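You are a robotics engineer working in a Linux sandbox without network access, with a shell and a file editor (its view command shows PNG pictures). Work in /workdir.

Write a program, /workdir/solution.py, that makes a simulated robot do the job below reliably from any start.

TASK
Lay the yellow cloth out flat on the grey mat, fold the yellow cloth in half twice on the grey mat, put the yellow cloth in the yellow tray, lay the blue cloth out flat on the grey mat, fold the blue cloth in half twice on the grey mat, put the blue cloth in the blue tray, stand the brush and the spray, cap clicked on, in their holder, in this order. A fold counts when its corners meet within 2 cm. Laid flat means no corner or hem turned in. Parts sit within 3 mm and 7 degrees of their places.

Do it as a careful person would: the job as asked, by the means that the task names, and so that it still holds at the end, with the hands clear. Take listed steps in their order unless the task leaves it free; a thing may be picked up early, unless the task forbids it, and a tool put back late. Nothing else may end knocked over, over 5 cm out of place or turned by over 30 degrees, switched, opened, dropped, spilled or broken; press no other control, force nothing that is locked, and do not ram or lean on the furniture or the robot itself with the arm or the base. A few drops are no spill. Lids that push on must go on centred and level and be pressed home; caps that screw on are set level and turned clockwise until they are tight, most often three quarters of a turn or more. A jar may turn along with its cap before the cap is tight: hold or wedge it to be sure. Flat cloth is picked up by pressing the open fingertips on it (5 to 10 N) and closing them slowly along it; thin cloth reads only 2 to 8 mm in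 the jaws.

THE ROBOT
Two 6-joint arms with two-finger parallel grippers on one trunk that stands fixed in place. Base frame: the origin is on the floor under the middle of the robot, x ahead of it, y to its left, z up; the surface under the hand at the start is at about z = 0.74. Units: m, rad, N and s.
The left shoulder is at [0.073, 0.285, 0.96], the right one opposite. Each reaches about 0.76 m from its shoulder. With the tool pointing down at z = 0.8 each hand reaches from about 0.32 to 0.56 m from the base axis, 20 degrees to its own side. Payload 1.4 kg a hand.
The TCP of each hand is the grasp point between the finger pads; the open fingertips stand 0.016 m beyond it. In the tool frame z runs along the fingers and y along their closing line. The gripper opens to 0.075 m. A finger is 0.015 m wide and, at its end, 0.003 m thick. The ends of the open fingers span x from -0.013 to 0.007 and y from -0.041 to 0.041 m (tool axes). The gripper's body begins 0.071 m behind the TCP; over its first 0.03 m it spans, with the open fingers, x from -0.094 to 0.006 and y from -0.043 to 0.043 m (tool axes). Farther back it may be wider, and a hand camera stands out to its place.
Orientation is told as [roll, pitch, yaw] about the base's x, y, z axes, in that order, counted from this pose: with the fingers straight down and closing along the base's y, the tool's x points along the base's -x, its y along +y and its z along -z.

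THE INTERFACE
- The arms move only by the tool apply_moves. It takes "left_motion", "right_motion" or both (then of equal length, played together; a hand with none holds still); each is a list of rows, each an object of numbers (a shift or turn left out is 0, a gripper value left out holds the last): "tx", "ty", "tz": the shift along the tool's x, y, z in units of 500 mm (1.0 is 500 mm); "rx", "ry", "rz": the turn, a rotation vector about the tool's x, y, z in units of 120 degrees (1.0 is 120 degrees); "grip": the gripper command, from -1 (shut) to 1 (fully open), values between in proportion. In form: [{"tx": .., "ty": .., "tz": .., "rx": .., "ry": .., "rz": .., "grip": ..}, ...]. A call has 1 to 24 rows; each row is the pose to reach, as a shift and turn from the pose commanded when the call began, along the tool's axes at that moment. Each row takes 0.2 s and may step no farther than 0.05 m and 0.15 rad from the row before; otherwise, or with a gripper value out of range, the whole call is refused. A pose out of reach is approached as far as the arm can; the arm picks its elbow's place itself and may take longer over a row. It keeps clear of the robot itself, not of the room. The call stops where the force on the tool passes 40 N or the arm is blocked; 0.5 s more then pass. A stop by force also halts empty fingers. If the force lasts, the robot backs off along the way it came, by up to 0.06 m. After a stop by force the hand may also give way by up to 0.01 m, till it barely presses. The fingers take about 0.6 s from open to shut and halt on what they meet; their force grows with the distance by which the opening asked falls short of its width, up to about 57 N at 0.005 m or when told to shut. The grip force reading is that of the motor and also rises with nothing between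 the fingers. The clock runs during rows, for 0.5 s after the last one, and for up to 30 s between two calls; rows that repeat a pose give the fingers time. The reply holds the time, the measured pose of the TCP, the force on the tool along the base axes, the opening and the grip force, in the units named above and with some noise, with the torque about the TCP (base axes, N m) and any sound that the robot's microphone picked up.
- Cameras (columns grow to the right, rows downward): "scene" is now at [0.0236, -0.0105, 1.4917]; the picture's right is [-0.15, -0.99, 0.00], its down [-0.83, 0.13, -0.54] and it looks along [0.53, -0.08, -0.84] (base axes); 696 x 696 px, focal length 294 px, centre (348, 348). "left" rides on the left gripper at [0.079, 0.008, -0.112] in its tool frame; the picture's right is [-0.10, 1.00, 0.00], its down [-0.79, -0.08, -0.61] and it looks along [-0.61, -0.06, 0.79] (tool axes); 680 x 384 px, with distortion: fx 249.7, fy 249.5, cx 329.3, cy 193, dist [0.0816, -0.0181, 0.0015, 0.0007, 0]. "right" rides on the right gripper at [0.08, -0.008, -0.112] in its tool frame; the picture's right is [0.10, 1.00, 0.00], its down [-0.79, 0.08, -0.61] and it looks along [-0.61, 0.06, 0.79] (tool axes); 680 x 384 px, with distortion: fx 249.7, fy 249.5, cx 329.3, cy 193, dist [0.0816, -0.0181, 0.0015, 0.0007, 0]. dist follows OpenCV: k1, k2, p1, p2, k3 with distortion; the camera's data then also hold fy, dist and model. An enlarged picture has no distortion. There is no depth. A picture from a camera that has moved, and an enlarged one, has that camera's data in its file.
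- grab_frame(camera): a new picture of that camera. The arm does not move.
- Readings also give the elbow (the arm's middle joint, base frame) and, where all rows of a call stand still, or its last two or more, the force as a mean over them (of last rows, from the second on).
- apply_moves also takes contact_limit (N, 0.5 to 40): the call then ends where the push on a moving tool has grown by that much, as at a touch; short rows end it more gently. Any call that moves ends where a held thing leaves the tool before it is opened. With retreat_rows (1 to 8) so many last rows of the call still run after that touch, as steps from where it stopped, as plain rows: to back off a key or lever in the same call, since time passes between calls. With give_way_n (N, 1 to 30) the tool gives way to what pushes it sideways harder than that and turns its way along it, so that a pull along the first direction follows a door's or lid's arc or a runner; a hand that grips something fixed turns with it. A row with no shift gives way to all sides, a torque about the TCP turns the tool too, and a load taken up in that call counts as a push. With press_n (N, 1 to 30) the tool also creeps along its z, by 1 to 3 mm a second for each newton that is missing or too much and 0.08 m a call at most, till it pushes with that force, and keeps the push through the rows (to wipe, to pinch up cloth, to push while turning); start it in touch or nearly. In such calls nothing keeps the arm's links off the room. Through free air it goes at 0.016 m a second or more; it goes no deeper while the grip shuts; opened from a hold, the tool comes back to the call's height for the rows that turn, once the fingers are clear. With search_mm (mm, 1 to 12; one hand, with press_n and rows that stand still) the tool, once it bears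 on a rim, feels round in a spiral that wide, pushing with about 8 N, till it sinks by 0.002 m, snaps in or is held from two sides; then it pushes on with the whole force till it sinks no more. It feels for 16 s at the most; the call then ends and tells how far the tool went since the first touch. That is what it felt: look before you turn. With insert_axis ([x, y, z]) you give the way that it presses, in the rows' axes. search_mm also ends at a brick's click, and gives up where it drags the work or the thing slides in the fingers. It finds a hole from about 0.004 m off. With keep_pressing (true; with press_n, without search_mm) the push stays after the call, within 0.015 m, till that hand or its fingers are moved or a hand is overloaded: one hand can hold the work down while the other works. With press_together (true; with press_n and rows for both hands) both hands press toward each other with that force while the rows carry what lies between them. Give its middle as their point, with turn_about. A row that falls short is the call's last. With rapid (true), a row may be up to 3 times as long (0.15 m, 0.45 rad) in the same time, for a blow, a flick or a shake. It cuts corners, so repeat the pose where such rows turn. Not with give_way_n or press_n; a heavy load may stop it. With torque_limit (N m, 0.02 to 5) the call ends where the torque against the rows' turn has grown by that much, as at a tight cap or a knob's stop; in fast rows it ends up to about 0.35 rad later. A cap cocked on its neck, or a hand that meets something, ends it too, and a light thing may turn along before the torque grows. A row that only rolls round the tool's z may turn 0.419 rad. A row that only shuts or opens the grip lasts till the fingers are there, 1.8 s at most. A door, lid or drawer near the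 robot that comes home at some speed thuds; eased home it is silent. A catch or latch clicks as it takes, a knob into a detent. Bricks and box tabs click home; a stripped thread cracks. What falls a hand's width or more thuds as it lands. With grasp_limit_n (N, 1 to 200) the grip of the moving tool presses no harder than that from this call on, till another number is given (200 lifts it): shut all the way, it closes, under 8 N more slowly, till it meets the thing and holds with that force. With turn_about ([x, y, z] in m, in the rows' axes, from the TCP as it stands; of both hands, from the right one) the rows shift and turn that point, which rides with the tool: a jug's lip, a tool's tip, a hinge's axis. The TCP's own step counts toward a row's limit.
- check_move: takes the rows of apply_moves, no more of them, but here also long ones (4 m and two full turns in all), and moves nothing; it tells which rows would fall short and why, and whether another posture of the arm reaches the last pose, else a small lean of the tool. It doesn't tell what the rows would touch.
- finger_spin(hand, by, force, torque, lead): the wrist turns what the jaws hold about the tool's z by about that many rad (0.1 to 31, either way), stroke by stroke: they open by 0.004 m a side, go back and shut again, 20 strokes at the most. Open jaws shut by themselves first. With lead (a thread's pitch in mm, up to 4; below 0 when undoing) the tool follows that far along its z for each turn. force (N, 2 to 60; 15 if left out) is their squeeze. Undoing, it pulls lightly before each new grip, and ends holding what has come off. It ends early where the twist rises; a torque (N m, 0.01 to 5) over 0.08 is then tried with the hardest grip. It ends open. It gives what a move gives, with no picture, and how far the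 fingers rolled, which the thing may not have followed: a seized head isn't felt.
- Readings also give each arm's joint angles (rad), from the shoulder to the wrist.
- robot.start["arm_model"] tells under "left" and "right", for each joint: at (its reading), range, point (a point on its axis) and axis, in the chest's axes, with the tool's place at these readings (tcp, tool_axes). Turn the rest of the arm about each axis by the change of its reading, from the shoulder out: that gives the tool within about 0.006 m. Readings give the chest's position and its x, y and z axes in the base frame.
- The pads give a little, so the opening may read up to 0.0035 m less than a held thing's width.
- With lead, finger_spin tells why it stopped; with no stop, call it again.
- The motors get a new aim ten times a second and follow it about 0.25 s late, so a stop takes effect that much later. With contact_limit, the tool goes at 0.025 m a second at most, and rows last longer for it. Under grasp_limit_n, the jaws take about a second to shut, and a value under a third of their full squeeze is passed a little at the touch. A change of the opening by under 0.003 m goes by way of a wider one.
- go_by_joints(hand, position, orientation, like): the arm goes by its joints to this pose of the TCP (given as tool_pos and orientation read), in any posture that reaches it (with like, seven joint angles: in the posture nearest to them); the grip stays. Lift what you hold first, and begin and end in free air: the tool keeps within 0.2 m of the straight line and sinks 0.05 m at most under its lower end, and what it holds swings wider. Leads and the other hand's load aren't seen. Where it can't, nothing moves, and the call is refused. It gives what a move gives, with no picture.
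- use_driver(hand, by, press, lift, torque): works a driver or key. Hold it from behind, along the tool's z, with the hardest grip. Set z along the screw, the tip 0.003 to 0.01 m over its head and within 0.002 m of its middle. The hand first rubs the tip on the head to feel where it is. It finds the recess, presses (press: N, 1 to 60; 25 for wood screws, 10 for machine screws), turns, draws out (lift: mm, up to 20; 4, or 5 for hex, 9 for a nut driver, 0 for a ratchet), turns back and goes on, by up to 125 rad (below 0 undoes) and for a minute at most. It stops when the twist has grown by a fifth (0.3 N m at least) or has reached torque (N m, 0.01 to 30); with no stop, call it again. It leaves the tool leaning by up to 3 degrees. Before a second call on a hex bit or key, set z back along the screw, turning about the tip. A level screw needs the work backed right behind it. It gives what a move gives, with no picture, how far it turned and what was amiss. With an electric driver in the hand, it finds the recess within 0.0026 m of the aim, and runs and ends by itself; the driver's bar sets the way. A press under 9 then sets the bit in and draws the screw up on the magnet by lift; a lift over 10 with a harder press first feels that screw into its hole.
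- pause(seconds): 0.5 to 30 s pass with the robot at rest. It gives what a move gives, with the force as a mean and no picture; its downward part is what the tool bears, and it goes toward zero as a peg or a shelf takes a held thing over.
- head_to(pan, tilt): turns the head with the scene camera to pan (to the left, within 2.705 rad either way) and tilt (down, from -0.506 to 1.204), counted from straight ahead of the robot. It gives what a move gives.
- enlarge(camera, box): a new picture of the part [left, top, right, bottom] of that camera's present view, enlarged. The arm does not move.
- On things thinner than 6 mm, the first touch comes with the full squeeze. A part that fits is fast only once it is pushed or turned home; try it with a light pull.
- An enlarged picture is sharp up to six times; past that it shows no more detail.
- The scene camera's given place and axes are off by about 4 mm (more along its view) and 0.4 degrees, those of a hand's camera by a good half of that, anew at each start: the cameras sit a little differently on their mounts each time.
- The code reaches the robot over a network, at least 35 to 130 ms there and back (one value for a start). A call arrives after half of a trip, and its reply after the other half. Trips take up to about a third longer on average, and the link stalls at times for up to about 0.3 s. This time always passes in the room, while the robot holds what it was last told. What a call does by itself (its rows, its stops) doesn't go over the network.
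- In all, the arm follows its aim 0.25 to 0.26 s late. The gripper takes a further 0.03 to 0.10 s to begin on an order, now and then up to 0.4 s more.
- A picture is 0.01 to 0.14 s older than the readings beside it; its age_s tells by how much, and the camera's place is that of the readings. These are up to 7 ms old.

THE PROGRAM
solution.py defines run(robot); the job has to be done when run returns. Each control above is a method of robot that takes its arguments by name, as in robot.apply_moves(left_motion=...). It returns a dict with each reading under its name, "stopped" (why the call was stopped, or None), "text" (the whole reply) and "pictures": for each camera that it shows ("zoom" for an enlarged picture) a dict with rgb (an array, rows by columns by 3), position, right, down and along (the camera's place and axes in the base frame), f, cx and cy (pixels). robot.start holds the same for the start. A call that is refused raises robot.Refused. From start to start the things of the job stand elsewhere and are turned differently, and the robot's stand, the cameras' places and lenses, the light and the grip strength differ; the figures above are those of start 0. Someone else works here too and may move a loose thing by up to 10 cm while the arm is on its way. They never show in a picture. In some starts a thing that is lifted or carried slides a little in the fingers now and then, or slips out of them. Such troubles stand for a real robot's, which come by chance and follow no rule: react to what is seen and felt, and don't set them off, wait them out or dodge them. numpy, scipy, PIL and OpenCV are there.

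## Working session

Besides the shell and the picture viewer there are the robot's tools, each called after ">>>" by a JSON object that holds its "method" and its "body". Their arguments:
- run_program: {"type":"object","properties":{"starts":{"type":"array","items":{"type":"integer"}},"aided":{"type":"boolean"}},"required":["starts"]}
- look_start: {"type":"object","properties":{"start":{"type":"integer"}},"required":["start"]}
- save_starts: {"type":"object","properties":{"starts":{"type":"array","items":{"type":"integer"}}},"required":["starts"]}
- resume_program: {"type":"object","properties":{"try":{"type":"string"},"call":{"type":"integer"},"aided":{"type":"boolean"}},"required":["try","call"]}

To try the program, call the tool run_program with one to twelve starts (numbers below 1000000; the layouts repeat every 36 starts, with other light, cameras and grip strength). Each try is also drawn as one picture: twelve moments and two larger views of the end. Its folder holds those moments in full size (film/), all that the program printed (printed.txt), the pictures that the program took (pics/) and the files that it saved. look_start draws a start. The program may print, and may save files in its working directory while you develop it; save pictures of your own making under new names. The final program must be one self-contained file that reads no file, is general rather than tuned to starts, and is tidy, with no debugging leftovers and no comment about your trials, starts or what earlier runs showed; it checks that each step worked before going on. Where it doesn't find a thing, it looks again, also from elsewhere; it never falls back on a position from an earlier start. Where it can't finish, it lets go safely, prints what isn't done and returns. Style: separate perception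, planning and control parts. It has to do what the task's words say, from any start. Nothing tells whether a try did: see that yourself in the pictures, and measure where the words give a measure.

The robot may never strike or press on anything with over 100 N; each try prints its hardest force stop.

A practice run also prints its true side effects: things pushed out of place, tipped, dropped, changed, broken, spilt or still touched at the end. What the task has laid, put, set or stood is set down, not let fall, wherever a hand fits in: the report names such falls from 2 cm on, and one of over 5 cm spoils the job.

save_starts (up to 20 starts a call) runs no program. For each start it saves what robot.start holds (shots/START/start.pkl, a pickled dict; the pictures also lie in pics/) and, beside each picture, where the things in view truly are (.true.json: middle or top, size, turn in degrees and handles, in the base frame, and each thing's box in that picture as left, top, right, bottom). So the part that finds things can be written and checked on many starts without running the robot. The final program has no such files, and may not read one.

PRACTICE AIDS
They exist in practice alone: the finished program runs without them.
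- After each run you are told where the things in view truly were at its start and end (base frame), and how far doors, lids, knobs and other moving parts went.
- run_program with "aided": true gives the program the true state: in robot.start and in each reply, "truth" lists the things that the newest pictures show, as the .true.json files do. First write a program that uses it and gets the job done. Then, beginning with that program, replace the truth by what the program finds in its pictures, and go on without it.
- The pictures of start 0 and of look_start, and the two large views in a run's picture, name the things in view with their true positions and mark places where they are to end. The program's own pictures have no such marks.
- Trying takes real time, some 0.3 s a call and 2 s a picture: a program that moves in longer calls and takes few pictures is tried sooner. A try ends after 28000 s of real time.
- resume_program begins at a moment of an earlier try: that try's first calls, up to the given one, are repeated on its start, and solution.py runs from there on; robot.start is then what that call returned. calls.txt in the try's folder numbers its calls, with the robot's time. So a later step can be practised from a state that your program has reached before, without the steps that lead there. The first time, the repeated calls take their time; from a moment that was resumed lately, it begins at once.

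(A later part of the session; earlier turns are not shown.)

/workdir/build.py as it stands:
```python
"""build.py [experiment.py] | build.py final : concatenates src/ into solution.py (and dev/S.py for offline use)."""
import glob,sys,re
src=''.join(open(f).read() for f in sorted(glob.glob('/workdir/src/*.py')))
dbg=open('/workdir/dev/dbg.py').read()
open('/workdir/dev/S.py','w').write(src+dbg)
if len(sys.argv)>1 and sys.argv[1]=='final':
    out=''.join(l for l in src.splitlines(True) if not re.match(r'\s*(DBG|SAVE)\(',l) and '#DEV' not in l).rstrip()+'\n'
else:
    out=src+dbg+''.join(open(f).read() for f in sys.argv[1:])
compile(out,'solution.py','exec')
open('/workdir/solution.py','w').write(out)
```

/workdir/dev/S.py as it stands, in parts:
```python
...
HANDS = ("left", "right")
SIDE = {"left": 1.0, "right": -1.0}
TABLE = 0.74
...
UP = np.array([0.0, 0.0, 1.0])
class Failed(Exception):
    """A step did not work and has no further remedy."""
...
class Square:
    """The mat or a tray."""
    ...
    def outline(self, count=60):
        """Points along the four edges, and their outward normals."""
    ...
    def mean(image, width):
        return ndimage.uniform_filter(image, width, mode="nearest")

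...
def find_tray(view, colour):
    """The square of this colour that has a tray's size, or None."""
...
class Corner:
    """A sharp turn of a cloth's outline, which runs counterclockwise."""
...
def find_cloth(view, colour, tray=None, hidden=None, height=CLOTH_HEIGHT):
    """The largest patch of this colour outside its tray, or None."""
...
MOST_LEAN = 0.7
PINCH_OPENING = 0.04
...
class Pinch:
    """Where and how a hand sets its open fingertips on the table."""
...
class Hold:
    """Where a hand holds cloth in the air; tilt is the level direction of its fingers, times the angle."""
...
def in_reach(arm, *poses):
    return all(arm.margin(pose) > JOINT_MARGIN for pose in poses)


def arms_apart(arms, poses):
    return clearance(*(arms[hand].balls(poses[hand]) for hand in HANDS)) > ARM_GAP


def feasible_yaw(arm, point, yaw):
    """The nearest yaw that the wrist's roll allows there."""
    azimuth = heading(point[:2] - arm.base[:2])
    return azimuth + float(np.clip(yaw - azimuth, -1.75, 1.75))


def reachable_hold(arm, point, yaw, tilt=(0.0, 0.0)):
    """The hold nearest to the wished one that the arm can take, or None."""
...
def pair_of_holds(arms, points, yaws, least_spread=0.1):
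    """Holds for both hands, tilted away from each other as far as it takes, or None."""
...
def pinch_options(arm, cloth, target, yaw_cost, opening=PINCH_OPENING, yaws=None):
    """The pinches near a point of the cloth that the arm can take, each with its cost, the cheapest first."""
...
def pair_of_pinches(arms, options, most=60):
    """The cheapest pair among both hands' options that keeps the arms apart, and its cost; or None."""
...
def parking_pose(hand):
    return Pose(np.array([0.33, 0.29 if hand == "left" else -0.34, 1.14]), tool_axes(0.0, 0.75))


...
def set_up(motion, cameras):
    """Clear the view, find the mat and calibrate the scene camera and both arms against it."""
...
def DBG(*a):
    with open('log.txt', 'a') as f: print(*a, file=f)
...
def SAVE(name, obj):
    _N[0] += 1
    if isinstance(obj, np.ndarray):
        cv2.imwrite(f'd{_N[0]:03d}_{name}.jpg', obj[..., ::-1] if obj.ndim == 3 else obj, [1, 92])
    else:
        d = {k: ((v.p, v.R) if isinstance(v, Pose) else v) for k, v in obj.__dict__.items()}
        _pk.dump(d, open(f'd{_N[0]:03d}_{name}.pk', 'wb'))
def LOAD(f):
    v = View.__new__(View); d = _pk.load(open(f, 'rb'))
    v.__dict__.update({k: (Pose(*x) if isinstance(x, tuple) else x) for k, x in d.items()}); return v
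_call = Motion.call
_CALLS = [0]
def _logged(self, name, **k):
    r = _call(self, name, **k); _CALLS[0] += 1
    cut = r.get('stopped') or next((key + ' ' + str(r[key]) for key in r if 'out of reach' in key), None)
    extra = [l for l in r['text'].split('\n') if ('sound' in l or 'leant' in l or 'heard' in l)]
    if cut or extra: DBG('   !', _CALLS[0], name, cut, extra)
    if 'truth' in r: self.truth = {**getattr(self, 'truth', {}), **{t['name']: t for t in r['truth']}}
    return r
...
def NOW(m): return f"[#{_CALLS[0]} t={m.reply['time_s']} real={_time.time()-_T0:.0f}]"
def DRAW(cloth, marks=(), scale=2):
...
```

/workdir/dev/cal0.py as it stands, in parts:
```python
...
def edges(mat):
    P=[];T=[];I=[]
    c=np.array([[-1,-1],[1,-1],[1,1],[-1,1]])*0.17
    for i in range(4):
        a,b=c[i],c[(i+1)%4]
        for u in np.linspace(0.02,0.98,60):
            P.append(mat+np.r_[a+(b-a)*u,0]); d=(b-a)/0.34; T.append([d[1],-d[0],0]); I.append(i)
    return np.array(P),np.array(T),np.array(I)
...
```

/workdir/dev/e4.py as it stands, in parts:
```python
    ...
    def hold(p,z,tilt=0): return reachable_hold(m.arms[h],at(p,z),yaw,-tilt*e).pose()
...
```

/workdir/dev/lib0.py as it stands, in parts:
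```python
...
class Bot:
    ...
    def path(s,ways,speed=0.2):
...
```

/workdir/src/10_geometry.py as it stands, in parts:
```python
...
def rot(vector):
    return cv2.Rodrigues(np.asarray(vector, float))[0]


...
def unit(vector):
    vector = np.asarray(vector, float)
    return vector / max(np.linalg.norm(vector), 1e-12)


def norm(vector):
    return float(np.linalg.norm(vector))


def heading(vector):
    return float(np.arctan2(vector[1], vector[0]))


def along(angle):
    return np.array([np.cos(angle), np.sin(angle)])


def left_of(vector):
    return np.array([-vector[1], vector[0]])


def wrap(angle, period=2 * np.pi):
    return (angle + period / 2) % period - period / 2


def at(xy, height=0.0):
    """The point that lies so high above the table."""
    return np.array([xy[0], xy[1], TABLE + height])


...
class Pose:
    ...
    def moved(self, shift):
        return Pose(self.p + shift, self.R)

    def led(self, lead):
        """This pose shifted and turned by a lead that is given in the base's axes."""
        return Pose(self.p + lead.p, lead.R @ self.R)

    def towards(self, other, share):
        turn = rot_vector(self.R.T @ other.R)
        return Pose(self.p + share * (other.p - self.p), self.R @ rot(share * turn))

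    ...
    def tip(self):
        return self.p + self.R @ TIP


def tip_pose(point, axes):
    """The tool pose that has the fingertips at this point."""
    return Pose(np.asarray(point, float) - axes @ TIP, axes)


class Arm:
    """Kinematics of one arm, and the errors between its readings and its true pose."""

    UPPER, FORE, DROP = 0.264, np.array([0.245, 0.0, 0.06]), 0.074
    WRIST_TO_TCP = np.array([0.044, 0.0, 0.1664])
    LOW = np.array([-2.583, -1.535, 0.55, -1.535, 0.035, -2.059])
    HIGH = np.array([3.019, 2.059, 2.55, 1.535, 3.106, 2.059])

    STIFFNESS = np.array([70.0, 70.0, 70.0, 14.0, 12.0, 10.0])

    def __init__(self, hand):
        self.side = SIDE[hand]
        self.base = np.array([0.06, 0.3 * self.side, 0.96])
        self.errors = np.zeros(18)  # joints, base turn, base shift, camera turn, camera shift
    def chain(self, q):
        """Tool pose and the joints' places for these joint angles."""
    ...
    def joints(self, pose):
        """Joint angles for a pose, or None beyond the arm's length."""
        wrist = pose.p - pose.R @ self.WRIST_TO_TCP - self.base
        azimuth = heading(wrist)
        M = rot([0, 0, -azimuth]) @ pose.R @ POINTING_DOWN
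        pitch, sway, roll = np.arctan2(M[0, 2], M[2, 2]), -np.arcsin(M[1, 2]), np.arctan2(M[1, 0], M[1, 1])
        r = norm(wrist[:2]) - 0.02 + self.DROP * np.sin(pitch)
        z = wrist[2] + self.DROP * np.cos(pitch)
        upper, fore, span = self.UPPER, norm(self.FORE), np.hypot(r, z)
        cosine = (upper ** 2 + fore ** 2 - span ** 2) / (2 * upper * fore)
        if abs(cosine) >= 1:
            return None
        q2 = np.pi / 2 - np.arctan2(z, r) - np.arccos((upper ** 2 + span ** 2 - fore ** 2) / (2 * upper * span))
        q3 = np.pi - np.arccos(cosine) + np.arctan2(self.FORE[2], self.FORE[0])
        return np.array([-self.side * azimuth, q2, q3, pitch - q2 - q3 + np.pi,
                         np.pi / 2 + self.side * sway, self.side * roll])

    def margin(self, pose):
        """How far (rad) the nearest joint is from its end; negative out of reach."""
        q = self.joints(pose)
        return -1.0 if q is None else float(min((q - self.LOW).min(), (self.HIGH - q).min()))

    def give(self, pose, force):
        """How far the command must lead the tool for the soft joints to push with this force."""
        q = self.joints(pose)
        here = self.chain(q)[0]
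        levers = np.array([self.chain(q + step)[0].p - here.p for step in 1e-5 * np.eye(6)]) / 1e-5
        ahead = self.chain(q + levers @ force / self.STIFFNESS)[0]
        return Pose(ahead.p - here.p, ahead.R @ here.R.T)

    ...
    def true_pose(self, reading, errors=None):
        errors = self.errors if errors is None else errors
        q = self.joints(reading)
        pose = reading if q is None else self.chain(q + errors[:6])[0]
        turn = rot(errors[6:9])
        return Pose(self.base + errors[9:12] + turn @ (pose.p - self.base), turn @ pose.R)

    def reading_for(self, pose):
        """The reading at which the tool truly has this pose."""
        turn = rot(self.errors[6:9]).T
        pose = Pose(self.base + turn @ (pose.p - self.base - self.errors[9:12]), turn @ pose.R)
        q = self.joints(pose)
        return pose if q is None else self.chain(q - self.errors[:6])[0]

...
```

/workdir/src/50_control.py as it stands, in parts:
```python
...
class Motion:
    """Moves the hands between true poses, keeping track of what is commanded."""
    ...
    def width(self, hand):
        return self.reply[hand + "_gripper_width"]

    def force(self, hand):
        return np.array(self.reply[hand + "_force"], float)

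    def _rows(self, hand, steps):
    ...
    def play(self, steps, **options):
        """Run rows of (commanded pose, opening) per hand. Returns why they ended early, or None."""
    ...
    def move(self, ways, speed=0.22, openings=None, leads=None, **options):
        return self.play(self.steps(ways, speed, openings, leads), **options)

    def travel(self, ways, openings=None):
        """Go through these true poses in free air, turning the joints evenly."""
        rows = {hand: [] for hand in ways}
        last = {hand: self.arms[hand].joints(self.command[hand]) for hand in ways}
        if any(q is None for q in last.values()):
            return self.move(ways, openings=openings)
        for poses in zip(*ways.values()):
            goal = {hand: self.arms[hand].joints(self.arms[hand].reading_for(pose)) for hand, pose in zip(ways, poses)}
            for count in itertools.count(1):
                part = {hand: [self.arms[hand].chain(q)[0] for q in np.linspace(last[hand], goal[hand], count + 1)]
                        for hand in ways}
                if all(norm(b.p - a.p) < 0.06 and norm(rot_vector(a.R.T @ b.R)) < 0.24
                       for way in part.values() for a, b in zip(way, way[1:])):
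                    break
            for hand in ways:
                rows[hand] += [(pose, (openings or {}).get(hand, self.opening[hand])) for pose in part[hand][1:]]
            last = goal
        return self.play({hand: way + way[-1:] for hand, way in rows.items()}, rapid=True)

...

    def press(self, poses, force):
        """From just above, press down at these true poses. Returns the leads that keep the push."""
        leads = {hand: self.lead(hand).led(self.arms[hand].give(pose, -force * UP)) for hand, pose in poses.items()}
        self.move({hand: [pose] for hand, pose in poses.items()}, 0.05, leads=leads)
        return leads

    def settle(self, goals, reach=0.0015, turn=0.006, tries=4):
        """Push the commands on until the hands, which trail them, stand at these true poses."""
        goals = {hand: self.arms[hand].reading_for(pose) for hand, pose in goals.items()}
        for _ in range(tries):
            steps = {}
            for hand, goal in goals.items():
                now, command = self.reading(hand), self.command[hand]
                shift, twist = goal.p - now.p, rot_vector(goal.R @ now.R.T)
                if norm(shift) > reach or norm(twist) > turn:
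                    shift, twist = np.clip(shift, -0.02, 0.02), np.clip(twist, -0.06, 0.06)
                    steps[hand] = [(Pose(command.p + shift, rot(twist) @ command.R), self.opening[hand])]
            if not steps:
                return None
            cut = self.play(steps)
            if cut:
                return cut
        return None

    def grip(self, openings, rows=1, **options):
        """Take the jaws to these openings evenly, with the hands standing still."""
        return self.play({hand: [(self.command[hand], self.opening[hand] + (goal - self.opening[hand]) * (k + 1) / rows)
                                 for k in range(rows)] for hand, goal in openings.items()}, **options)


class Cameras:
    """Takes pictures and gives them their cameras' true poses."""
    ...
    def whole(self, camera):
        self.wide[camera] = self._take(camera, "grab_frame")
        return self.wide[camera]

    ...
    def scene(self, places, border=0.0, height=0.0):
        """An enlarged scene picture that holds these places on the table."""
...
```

View /tmp/m.png

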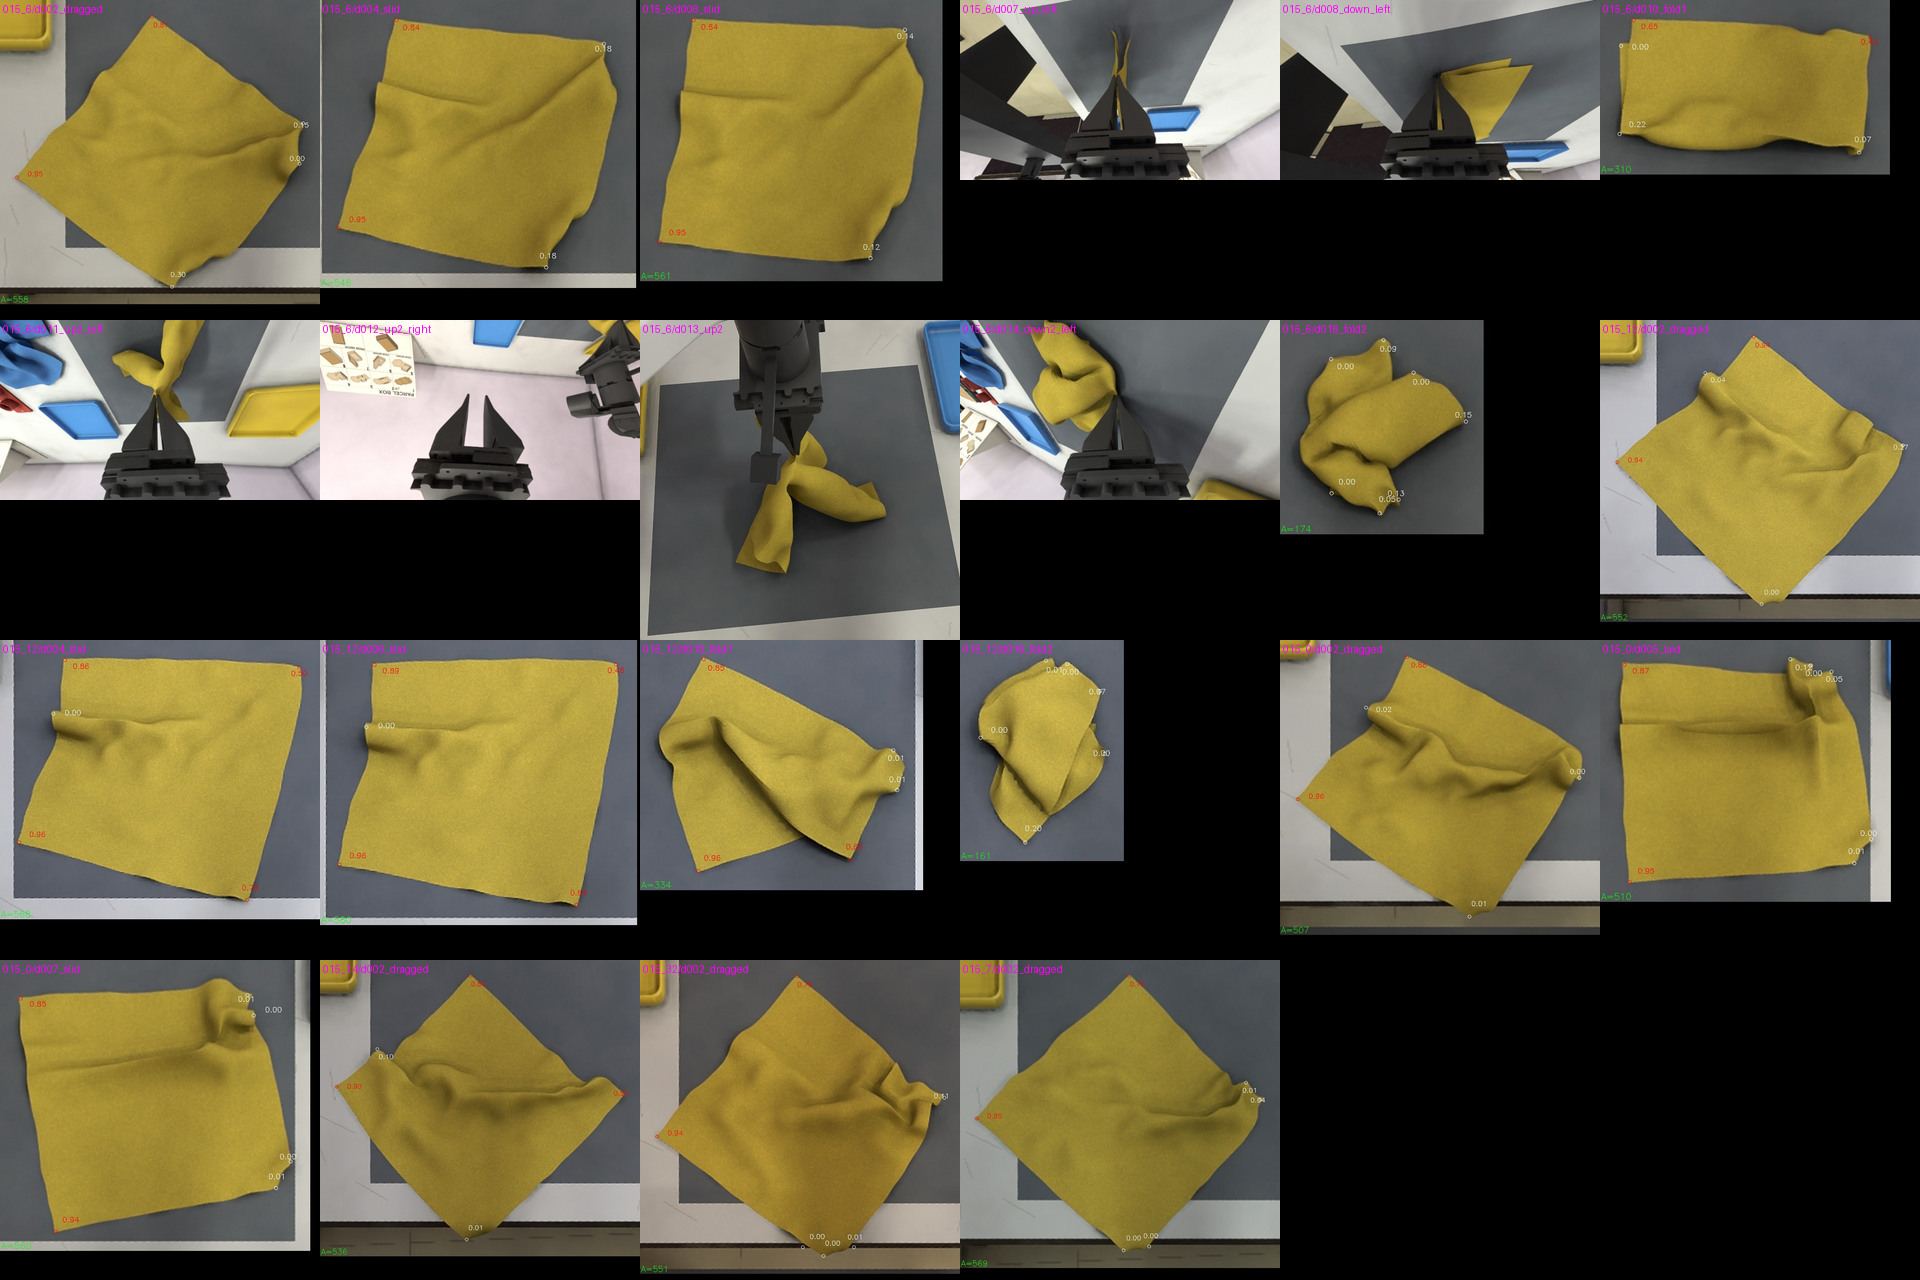

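```bash
cd /workdir
python3 - <<'E'
s=open('src/10_geometry.py').read()
s=s.replace("LOW = np.array([-2.583, -1.535, 0.55,","LOW = np.array([-2.583, -1.535, 0.66,")
a=s.index('        cosine = (upper ** 2'); b=s.index('        return np.array([-self.side * azimuth')
s=s[:a]+'''        span = float(np.clip(span, upper - fore + 1e-6, upper + fore - 1e-6))
        q2 = np.pi / 2 - np.arctan2(z, r) - np.arccos((upper ** 2 + span ** 2 - fore ** 2) / (2 * upper * span))
        q3 = np.arccos((span ** 2 - upper ** 2 - fore ** 2) / (2 * upper * fore)) + np.arctan2(self.FORE[2], self.FORE[0])
'''+s[b:]
s=s.replace('"""Joint angles for a pose, or None beyond the arm\'s length."""','"""Joint angles for a pose; the arm is stretched out toward one beyond its length."""')
s=s.replace('''        q = self.joints(pose)
        return -1.0 if q is None else float(min((q - self.LOW).min(), (self.HIGH - q).min()))''','''        q = self.joints(pose) - self.errors[:6]
        return float(min((q - self.LOW).min(), (self.HIGH - q).min()))

    def _offset(self, pose, change):
        """The pose that the arm takes when its joints turn on by so much."""
        q = self.joints(pose)
        turned = self.chain(q + change)[0]
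        return Pose(pose.p + turned.p - self.chain(q)[0].p, turned.R)''')
s=s.replace('''        q = self.joints(reading)
        pose = reading if q is None else self.chain(q + errors[:6])[0]
''','''        pose = self._offset(reading, errors[:6])
''')
s=s.replace('''        q = self.joints(pose)
        return pose if q is None else self.chain(q - self.errors[:6])[0]''','''        return self._offset(pose, -self.errors[:6])''')
open('src/10_geometry.py','w').write(s)
s=open('src/50_control.py').read()
s=s.replace('''        if any(q is None for q in last.values()):
            return self.move(ways, openings=openings)
''','')
a=s.index('    def press(self'); b=s.index('    def settle(')
s=s[:a]+'''    def press(self, poses, force):
        """From just above, press down at these true poses. Returns the leads that keep the push."""
        lags = {hand: self.lead(hand) for hand in poses}
        leads = {hand: lags[hand].led(self.arms[hand].give(pose, -force * UP)) for hand, pose in poses.items()}
        touch, push = (self.steps({hand: [pose] for hand, pose in poses.items()}, 0.1, leads=lead)
                       for lead in (lags, leads))
        self.play({hand: touch[hand] + touch[hand][-1:] + push[hand][-1:] for hand in poses})
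        return leads

'''+s[b:]
open('src/50_control.py','w').write(s)
s=open('dev/dbg.py').read()
s=s.replace("    r = _call(self, name, **k); _CALLS[0] += 1\n","""    t0 = self.reply['time_s']; r = _call(self, name, **k); _CALLS[0] += 1
    n = len(k.get('left_motion', k.get('right_motion', [])))
    with open('texts.txt', 'a') as f: print(f'#{_CALLS[0]} {name} rows={n} dt={r.get("time_s", t0) - t0:.1f}', ' | '.join(l for l in r['text'].split('\\n') if not any(w in l for w in ('elbow', 'chest', 'torque:', 'head pan', 'orientation'))) if name == 'apply_moves' else '', file=f)
""")
open('dev/dbg.py','w').write(s)
E
cat > src/45_clothplan.py <<'E'
# ----------------------------------------------------------------------------
# Planning: spreading, folding and stowing a cloth
# ----------------------------------------------------------------------------

CLOTH_SIDE = 0.25


@dataclass
class Carry:
    """A pinch by one or both hands, the way they then go, and how they let go."""
    pinches: dict
    way: list  # poses per hand, step by step
    spread: dict = None  # per hand, poses on the table: where the jaws start to open, are open, and stop


def turned(vector, angle):
    return np.asarray(vector, float) @ rot([0, 0, angle])[:2, :2].T


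def level_pinches(arm, places, yaw, opening=PINCH_OPENING):
    """Each lean at which the arm can set its fingertips down at all these places, the best first."""
    leans = sorted(np.arange(-0.4, MOST_LEAN + 0.01, 0.1), key=lambda lean: abs(lean - 0.12))
    rows = ([Pinch(place, yaw, lean, opening) for place in places] for lean in leans)
    return [row for row in rows if in_reach(arm, *(pinch.pose() for pinch in row), row[-1].pose(0.04))]


def spreading(arm, inner, yaw, onward, opening=PINCH_OPENING):
    """Ways to open the jaws on the table so that the pleat is drawn out, the inner finger ending at inner."""
    outward = left_of(along(yaw))
    outward *= np.sign(outward @ onward)
    end = inner + opening / 2 * outward
    return level_pinches(arm, [inner - 0.02 * onward, end - 0.015 * onward, end], yaw, opening)


def pair_way(arms, stations, yaws):
    """Both hands' poses along stations of (middle, height, gap, turn), or None."""
    way = []
    for middle, height, gap, turn in stations:
        points = {hand: at(middle + SIDE[hand] * gap / 2 * along(np.pi / 2 + turn), height) for hand in HANDS}
        holds = pair_of_holds(arms, points, {hand: yaws[hand] + turn for hand in HANDS})
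        if holds is None:
            return None
        way.append({hand: hold.pose() for hand, hold in holds.items()})
    return way


def rising(start, end, count=3):
    """Stations from one to the other that gain their height early."""
    return [tuple(a + (min(1.0, 1.5 * share) if k == 1 else share) * (b - a) for k, (a, b) in enumerate(zip(start, end)))
            for share in np.linspace(0, 1, count + 1)]


def laying(length):
    """How far short of its end, and how high, a hand goes that lays down cloth hanging so long."""
    return [(length + 0.045, length + 0.025), (length + 0.015, length - 0.005), (length / 2 + 0.015, length / 2),
            (0.025, 0.015), (0.0, 0.004)]


def station_of(pinches, height):
    across = pinches["left"].place - pinches["right"].place
    return (pinches["left"].place + pinches["right"].place) / 2, height, norm(across), wrap(heading(across) - np.pi / 2)


def plan_hang(arms, cloth, first, second, targets, length=CLOTH_SIDE):
    """Lift the cloth by two corners that follow each other, and lay it down at one of the targets."""
    plans = []
    for way, corners in ((1.0, {"right": first, "left": second}), (-1.0, {"left": first, "right": second})):
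        if abs(wrap(heading(corners["left"].place - corners["right"].place) - np.pi / 2)) > 1.9:
            continue
        hems = {hand: corner.edges[int(corner is first)] for hand, corner in corners.items()}
        zero = {hand: heading(hems[hand]) + SIDE[hand] * np.pi / 2 for hand in HANDS}
        options = {}
        for hand in HANDS:
            best = zero[hand] - way * SIDE[hand] * np.radians(52)
            options[hand] = pinch_options(arms[hand], cloth, corners[hand].place,
                                          lambda yaw: 2 * wrap(yaw - best, np.pi) ** 2 + 3 * max(0, abs(wrap(yaw - zero[hand] + SIDE[hand] * 0.7)) - 1.7),
                                          yaws=[best + turn + half for turn in (-0.25, 0, 0.25, 0.5) for half in (0, np.pi)])
        pair = pair_of_pinches(arms, options)
        if pair is None:
            continue
        cost, pinches = pair
        yaws = {hand: wrap(pinches[hand].yaw - zero[hand] + SIDE[hand] * 0.7) - SIDE[hand] * 0.7 for hand in HANDS}
        held = {}
        for hand, pinch in pinches.items():
            fingers = pinch.place + np.outer([-1, 1], left_of(along(pinch.yaw))) * pinch.opening / 2
            held[hand] = turned(max(fingers - corners[hand].place, key=norm), -zero[hand])
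        gap = length + 0.004 - sum(abs(point[1]) for point in held.values())
        inset = np.mean([abs(point[0]) for point in held.values()])
        hang, onward = CLOTH_SIDE - inset, np.array([way, 0.0])
        for rank, target in enumerate(targets):
            end = target + onward * (CLOTH_SIDE / 2 - inset)
            spreads = {hand: spreading(arms[hand], end + [0, SIDE[hand] * gap / 2], yaws[hand], onward) for hand in HANDS}
            spread = next(({"left": left, "right": right} for left, right in itertools.product(*spreads.values())
                           if arms_apart(arms, {"left": left[0].pose(), "right": right[0].pose()})), None)
            stations = [(end - onward * (short + 0.02), height, gap, 0.0) for short, height in laying(hang)[:-1]]
            start = station_of(pinches, 0.04)
            poses = spread and pair_way(arms, rising((*start[:2], min(start[2], gap), start[3]), stations[0]) + stations[1:], yaws)
            if poses:
                poses.append({hand: spread[hand][0].pose(0.004) for hand in HANDS})
                plans.append((cost + 0.2 * rank + 0.3 * abs(start[3]), Carry(pinches, poses, spread)))
                break
    return min(plans, key=lambda plan: plan[0], default=None)


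def plan_drag(arm, hand, cloth, corner, route, height):
    """Draw the cloth by a corner along a route, and lay that corner out at its end."""
    onward = unit(route[-1] - route[-2] if len(route) > 1 else route[0] - corner.place)
    turn = wrap(heading(onward) - heading(-corner.inward))
    best = heading(corner.inward) + np.pi / 2
    options = pinch_options(arm, cloth, corner.place, lambda yaw: 2 * wrap(yaw - best, np.pi) ** 2,
                            yaws=[best + more + half for more in (-0.6, -0.3, 0, 0.3, 0.6) for half in (0, np.pi)])
    for _, pinch in options[:30]:
        for share in (1.0, 0.7, 0.4):
            yaw = pinch.yaw + share * turn
            spreads = spreading(arm, route[-1], yaw, onward) if feasible_yaw(arm, route[-1], yaw) == yaw else []
            if not spreads:
                continue
            places = [pinch.place, *route[:-1], route[-1] - 0.06 * onward]
            holds = [reachable_hold(arm, at(place, z), pinch.yaw + k / (len(places) - 1) * share * turn)
                     for k, (place, z) in enumerate(zip(places, np.broadcast_to(height, len(places))))]
            if all(holds):
                way = [pinch.pose(0.03), *(hold.pose() for hold in holds), spreads[0][0].pose(0.004)]
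                return Carry({hand: pinch}, [{hand: pose} for pose in way], {hand: spreads[0]})
    return None


def plan_fold(arms, ends, length, target, onward, inset):
    """Pinch a cloth at both ends of its middle line, lift it double and lay it down with its middle at target."""
    plans, line = [], unit(ends[0] - ends[1])
    places = [ends[0] - inset * line, ends[1] + inset * line]
    for order in (places, places[::-1]):
        options = {hand: [(2 * (row[0].lean - 0.1) ** 2 + 0.1 * abs(wrap(row[0].yaw - heading(place - arms[hand].base[:2]))), row[0])
                          for yaw in (heading(line), heading(-line))
                          for row in level_pinches(arms[hand], [place], feasible_turn(arms[hand], place, yaw))]
                   for hand, place in zip(HANDS, order)}
        pair = pair_of_pinches(arms, options)
        if pair is None:
            continue
        cost, pinches = pair
        start = station_of(pinches, 0.03)
        gap, turn = start[2] + 0.003, start[3] + wrap(heading(onward) - start[3], np.pi)
        yaws = {hand: pinches[hand].yaw - start[3] for hand in HANDS}
        hang = length / 2 - PINCH_OPENING / 2
        end = target + onward * (hang - length / 4)
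        stations = [(start[0], hang + 0.025, gap, start[3])] + [(end - onward * short, height, gap, turn) for short, height in laying(hang)]
        way = pair_way(arms, stations, yaws)
        if way:
            plans.append((cost, Carry(pinches, [{hand: pinch.pose(0.03) for hand, pinch in pinches.items()}] + way)))
    return min(plans, key=lambda plan: plan[0], default=(0, None))[1]


def feasible_turn(arm, place, yaw):
    """The same direction, counted within half a turn of the arm's own."""
    azimuth = heading(place - arm.base[:2])
    return azimuth + wrap(yaw - azimuth)


E
sed -i 's/    return azimuth + float(np.clip(yaw - azimuth, -1.75, 1.75))/    return float(np.clip(yaw, azimuth - 1.8, azimuth + 1.8))/' src/40_plan.py
cat > dev/xlib.py <<'E'
def tipz(m, h):
    p = m.pose(h); return round(((p.tip[2] - TABLE) - 0.005 * abs(p.R[2, 0])) * 1e3, 1)
def state(m, hs):
    return ' | '.join(f"{h[0]} {m.pose(h).tip[:2].round(3)} z={tipz(m,h)} tilt={np.degrees(m.pose(h).R[2,1]):.1f} w={m.width(h)*1e3:.1f} g={m.reply[h+'_gripper_force']:.0f} F={m.force(h).round(0)}" for h in hs) + f" t={m.reply['time_s']} #{_CALLS[0]}"
def land(m, poses, force):
    up = {h: p.moved(0.009 * UP) for h, p in poses.items()}
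    m.move({h: [p.moved(-0.004 * UP)] for h, p in up.items()}, speed=0.15); m.settle(up, reach=0.003, turn=0.008, tries=2)
    L = m.press(poses, force); DBG(' landed', state(m, poses), 'miss', [((m.pose(h).tip - p.tip)[:2] * 1e3).round(1).tolist() for h, p in poses.items()])
    return L
def jaws(m, O, rows):
    return m.play({h: [(m.command[h].moved(0.0003 * UP * (k % 2 == rows % 2)), m.opening[h] + (o - m.opening[h]) * (k + 1) / rows) for k in range(rows)] for h, o in O.items()})
def pinch(m, P, press=6, floor=0.001):
    O = {h: p.opening for h, p in P.items()}
    if m.travel({h: [p.pose(0.05)] for h, p in P.items()}, openings=O): raise Failed('approach')
    land(m, {h: p.pose(floor) for h, p in P.items()}, press)
    cut = jaws(m, dict.fromkeys(P, 0.0), 7); DBG(' closed', cut, state(m, P))
    if cut: m.grip(dict.fromkeys(P, 0.0)); DBG(' closed again', state(m, P))
def park(m, hs=HANDS): m.travel({h: [parking_pose(h)] for h in hs})
def look(m, c, mat, colour, tray, name):
    v = c.scene(mat.middle + [0, 0.02], 0.23); cl = find_cloth(v, colour, tray); SAVE(name, v); SAVE(name, DRAW(cl))
    DBG(name, 'area', round(cl.area * 1e4), [(k.place.round(3).tolist(), round(k.quality, 2)) for k in cl.corners if k.quality > 0.05], NOW(m))
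    return cl
def snap(c, name, hands=HANDS):
    for h in hands: SAVE(name + '_' + h, c.whole(h).rgb)
def ways(lst): return {h: [d[h] for d in lst] for h in lst[0]}
def four(cl):
    best = None
    for q in itertools.combinations(sorted(cl.corners, key=lambda k: k.index), 4):
        p = np.array([k.place for k in q])
        e = np.r_[np.linalg.norm(p - np.roll(p, 1, 0), axis=1) - 0.25, np.linalg.norm(p - np.roll(p, 2, 0), axis=1)[:2] - 0.3536]
        if best is None or norm(e) < best[0]: best = (norm(e), q)
    return best
def lift(m, hs, dz=0.05, shift=(0, 0)):
    W = {}
    for h in hs:
        p = m.pose(h); out = unit(p.p[:2] - m.arms[h].base[:2])
        W[h] = [next((x for x in (tip_pose(p.tip + [*shift, dz], rot(np.r_[-left_of(out) * t, 0]) @ p.R) for t in np.arange(0, 0.6, 0.05)) if m.arms[h].margin(x) > 0.05), p.moved(dz * UP))]
    m.move(W, speed=0.15)
def carry(m, c, plan, floor=0.001, endfloor=0.001, onward=None, speed=0.13):
    P = plan.pinches; DBG('carry', {h: (p.place.round(3).tolist(), round(np.degrees(p.yaw)), round(p.lean, 2)) for h, p in P.items()})
    pinch(m, P, floor=floor)
    m.move(ways(plan.way), speed=speed); DBG(' carried', state(m, P))
    if plan.spread:
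        S = plan.spread; m.settle({h: S[h][0].pose(endfloor + 0.005) for h in P}, reach=0.004, turn=0.012, tries=1)
        L = m.press({h: S[h][0].pose(endfloor) for h in P}, 5); DBG(' pressed', state(m, P))
        rows = {h: [(m.arms[h].reading_for(S[h][0].pose(endfloor).towards(S[h][1].pose(endfloor), min(1, s + 0.15))).led(L[h]), s * S[h][0].opening) for s in np.arange(1, 7) / 6] +
                   [(m.arms[h].reading_for(S[h][1].pose(endfloor).towards(S[h][2].pose(endfloor), s)).led(L[h]), S[h][0].opening) for s in (0.7, 1.4)] for h in P}
        m.play(rows); DBG(' spread', state(m, P), [S[h][2].place.round(3).tolist() for h in P]); lift(m, P)
    else:
        m.grip(dict.fromkeys(P, 0.018)); DBG(' opened', state(m, P))
        if onward is not None: lift(m, P, 0.008, 0.02 * onward)
        lift(m, P)
    park(m, P)
E
cat > dev/e5.py <<'E'
def run(robot):
    try: go(robot)
    except Exception as e:
        import traceback; DBG(traceback.format_exc())
def body(robot,m,seed):
    rng=np.random.default_rng(seed); data=[]; t0=_time.time(); h='right'; arm=m.arms[h]
    while _time.time()-t0<330:
        az=rng.uniform(-1.0,1.3); z=rng.choice([0.01,0.05,rng.uniform(0,0.35)]); yaw=az+rng.uniform(-1.8,1.8); tilt=rng.normal(0,0.25,2)
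        steps=[(Hold(at(arm.base[:2]+r*along(az),z),yaw,tilt).pose(),0.04) for r in np.linspace(0.36,0.13,24)]
        r=robot.check_move(right_motion=m._rows(h,steps)); data.append(([(p.p,p.R) for p,_ in steps],r['text']))
    _pk.dump(data,open('body.pk','wb')); DBG(len(data))
def go(robot):
    m=Motion(robot); c=Cameras(m); mat=set_up(m,c); DBG(mat,NOW(m)); arms=m.arms
    if mat.middle[1]>0.14: return body(robot,m,1)
    var=int(round(robot.start['pictures']['scene']['f']*100))%3; DBG('var',var)
    v=c.scene(mat.place([[-0.24,0.08],[0.25,0.47]])); tray=find_tray(v,'yellow'); cl=find_cloth(v,'yellow',tray)
    A,B=sorted(sorted(cl.corners,key=lambda k:-k.quality)[:2],key=lambda k:k.place[0])
    plan=next(p for p in (plan_drag(arms['left'],'left',cl,A,[mat.place([x,y])],0.04) for x,y in ((-0.01,-0.09),(-0.03,-0.07),(-0.05,-0.05),(-0.07,-0.03))) if p)
    carry(m,c,plan); cl=look(m,c,mat,'yellow',tray,'dragged')
    cy=np.clip(0,mat.middle[1]-0.03,mat.middle[1]+0.03); targets=[np.array([mat.middle[0]+dx,cy]) for dx in (-0.02,-0.035,-0.05)]
    for k in range(3):
        q=four(cl)[1]; plans=[]
        for i in range(4):
            a,b=q[i],q[(i+1)%4]; p=plan_hang(arms,cl,a,b,targets)
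            if p: plans.append((p[0]-3*(a.quality+b.quality),p[1]))
        DBG([round(p[0],2) for p in plans]); carry(m,c,min(plans,key=lambda p:p[0])[1],speed=0.16); cl=look(m,c,mat,'yellow',tray,'laid'); f=four(cl); DBG('four',f and f[0])
        if f[0]<0.025: break
    q=[k.place for k in f[1]]; mids=sorted([(q[k]+q[(k+1)%4])/2 for k in range(4)],key=lambda p:p[0])
    T=np.array([mat.middle[0]-0.025,np.clip(0,mat.middle[1]-0.07,mat.middle[1]+0.07)]); on=np.array([0,1.0])
    carry(m,c,plan_fold(arms,[mids[0],mids[3]],0.25,T,on,0.014),onward=on,speed=0.11); cl=look(m,c,mat,'yellow',tray,'fold1')
    q=cv2.boxPoints(cv2.minAreaRect(cl.outline.astype(np.float32))); mids=sorted([(q[k]+q[(k+1)%4])/2 for k in range(4)],key=lambda p:p[1]); on=np.array([1.0,0])
    carry(m,c,plan_fold(arms,[mids[0],mids[3]],0.25,T+[-0.035,0],on,0.014),floor=0.002,onward=on,speed=0.11); cl=look(m,c,mat,'yellow',tray,'fold2')
    d=unit([1,1]); i=int(np.argmax(cl.outline@d)); K=Corner(cl.outline[i],i,np.array([[-1.0,0],[0,-1.0]]),None,1.57,1)
    d=unit([0.65,0.76]); end=tray.middle+0.045*d+[-0.008,0]; z=(0.045,0.07,0.10)[var]
    plan=plan_drag(arms['left'],'left',cl,K,[end-0.2*d,end-0.13*d,end],[z,z,z,0.6*z+0.005])
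    for p in plan.way[-1:]: p['left']=p['left'].moved(0.008*UP)
    carry(m,c,plan,floor=0.004,endfloor=0.008); SAVE('tray',c.scene(tray.middle,0.12).rgb); DBG(NOW(m))
E
python3 build.py dev/xlib.py dev/e5.py && cat > /tmp/t.py <<'E'
import sys,time; sys.path.insert(0,'/workdir/dev')
from S import *
exec(open('/workdir/dev/xlib.py').read())
arms={h:Arm(h) for h in HANDS}
for st,mid in ((6,[0.481,0.01]),(12,[0.43,0.06]),(7,[0.481,0.01])):
    import glob
    cl=find_cloth(LOAD(glob.glob(f'/workdir/runs/015_start{st}/*dragged.pk')[0]),'yellow',Square(np.array(mid)+[0.142,0.272],0)); q=four(cl)[1]
    for i in range(4):
        t=time.time(); p=plan_hang(arms,cl,q[i],q[(i+1)%4],[np.array(mid)+[dx,0] for dx in (-0.02,-0.035,-0.05)]); print(st,q[i].place,p and (round(p[0],2),{h:round(np.degrees(x.yaw)) for h,x in p[1].pinches.items()},{h:(round(np.degrees(x[0].yaw)),round(x[0].lean,1)) for h,x in p[1].spread.items()}),round(time.time()-t,1))
for mx,my in ((.383,.01),(.433,.16),(.433,.01),(.483,.16),(.483,-.04),(.533,-.04),(.533,.11)):
    cy=np.clip(0,my-.03,my+.03); c=np.array([mx-.025,cy]); T=np.array([mx-.025,np.clip(0,my-.07,my+.07)]); t=time.time()
    f1=plan_fold(arms,[c-[.125,0],c+[.125,0]],.25,T,np.array([0,1.]),.014); f2=plan_fold(arms,[T-[0,.0625],T+[0,.0625]],.25,T-[.035,0],np.array([1.,0]),.014)
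    print(mx,my,[f and {h:(p.place.round(2).tolist(),round(np.degrees(p.yaw)),round(p.lean,1)) for h,p in f.pinches.items()} for f in (f1,f2)],round(time.time()-t,1))
E
python3 /tmp/t.py 2>&1 | sed 's/np.float64//g'
```

```text
6 [0.3906 0.2343] ((1.45), {'left': 16, 'right': 101}, {'left': (52, (0.1)), 'right': (128, (0.1))}) 0.2
6 [0.266 0.058] ((1.38), {'left': -82, 'right': 21}, {'left': (-128, (0.1)), 'right': (-52, (0.1))}) 0.2
6 [ 0.4519 -0.0912] ((1.66), {'left': -87, 'right': 23}, {'left': (-52, (0.3)), 'right': (52, (0.4))}) 0.2
6 [0.5734 0.0811] None 0.1
12 [0.52   0.1173] ((2.27), {'left': -10, 'right': 90}, {'left': (-52, (0.1)), 'right': (38, (0.5))}) 0.2
12 [0.3742 0.2763] ((1.38), {'left': 7, 'right': 91}, {'left': (52, (0.1)), 'right': (128, (0.1))}) 0.1
12 [0.2087 0.1083] ((1.3), {'left': 57, 'right': 23}, {'left': (52, (0.1)), 'right': (-52, (0.1))}) 0.2
12 [ 0.3934 -0.0566] ((1.53), {'left': -88, 'right': 20}, {'left': (-52, (0.1)), 'right': (52, (0.4))}) 0.2
7 [0.4071 0.226 ] ((1.37), {'left': 13, 'right': 92}, {'left': (52, (0.1)), 'right': (128, (0.1))}) 0.2
7 [0.253  0.0537] ((1.29), {'left': 58, 'right': 23}, {'left': (52, (0.1)), 'right': (-52, (0.1))}) 0.2
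7 [ 0.4294 -0.1063] ((1.84), {'left': -81, 'right': 5}, {'left': (-38, (0.3)), 'right': (52, (0.4))}) 0.2
7 [0.5743 0.0472] ((2.23), {'left': -4, 'right': 82}, {'left': (-52, (0.4)), 'right': (38, (0.3))}) 0.2
0.383 0.01 [{'left': ([0.25, 0.0], 0, (0.2)), 'right': ([0.47, 0.0], 0, (0.2))}, {'left': ([0.36, 0.05], -90, (0.4)), 'right': ([0.36, -0.05], 90, (0.6))}] 0.2
0.433 0.16 [{'left': ([0.52, 0.13], 0, (0.2)), 'right': ([0.3, 0.13], 0, (0.3))}, {'left': ([0.41, 0.14], -90, (0.4)), 'right': ([0.41, 0.04], 90, (0.6))}] 0.3
0.433 0.01 [{'left': ([0.3, 0.0], 0, (0.2)), 'right': ([0.52, 0.0], 0, (0.4))}, {'left': ([0.41, 0.05], -90, (0.4)), 'right': ([0.41, -0.05], 90, (0.6))}] 0.3
0.483 0.16 [{'left': ([0.57, 0.13], 0, (0.3)), 'right': ([0.35, 0.13], 0, (0.5))}, {'left': ([0.46, 0.14], -90, (0.4)), 'right': ([0.46, 0.04], 90, (0.6))}] 0.3
0.483 -0.04 [{'left': ([0.57, -0.01], 0, (0.6)), 'right': ([0.35, -0.01], 0, (0.4))}, {'left': ([0.46, 0.05], -90, (0.4)), 'right': ([0.46, -0.05], 90, (0.6))}] 0.3
0.533 -0.04 [{'left': ([0.4, -0.01], 0, (0.6)), 'right': ([0.62, -0.01], 0, (0.7))}, {'left': ([0.51, 0.05], -90, (0.4)), 'right': ([0.51, -0.05], 90, (0.6))}] 0.3
0.533 0.11 [{'left': ([0.62, 0.08], 0, (0.6)), 'right': ([0.4, 0.08], 0, (0.6))}, {'left': ([0.51, 0.09], -90, (0.4)), 'right': ([0.51, -0.01], 90, (0.6))}] 0.2
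```

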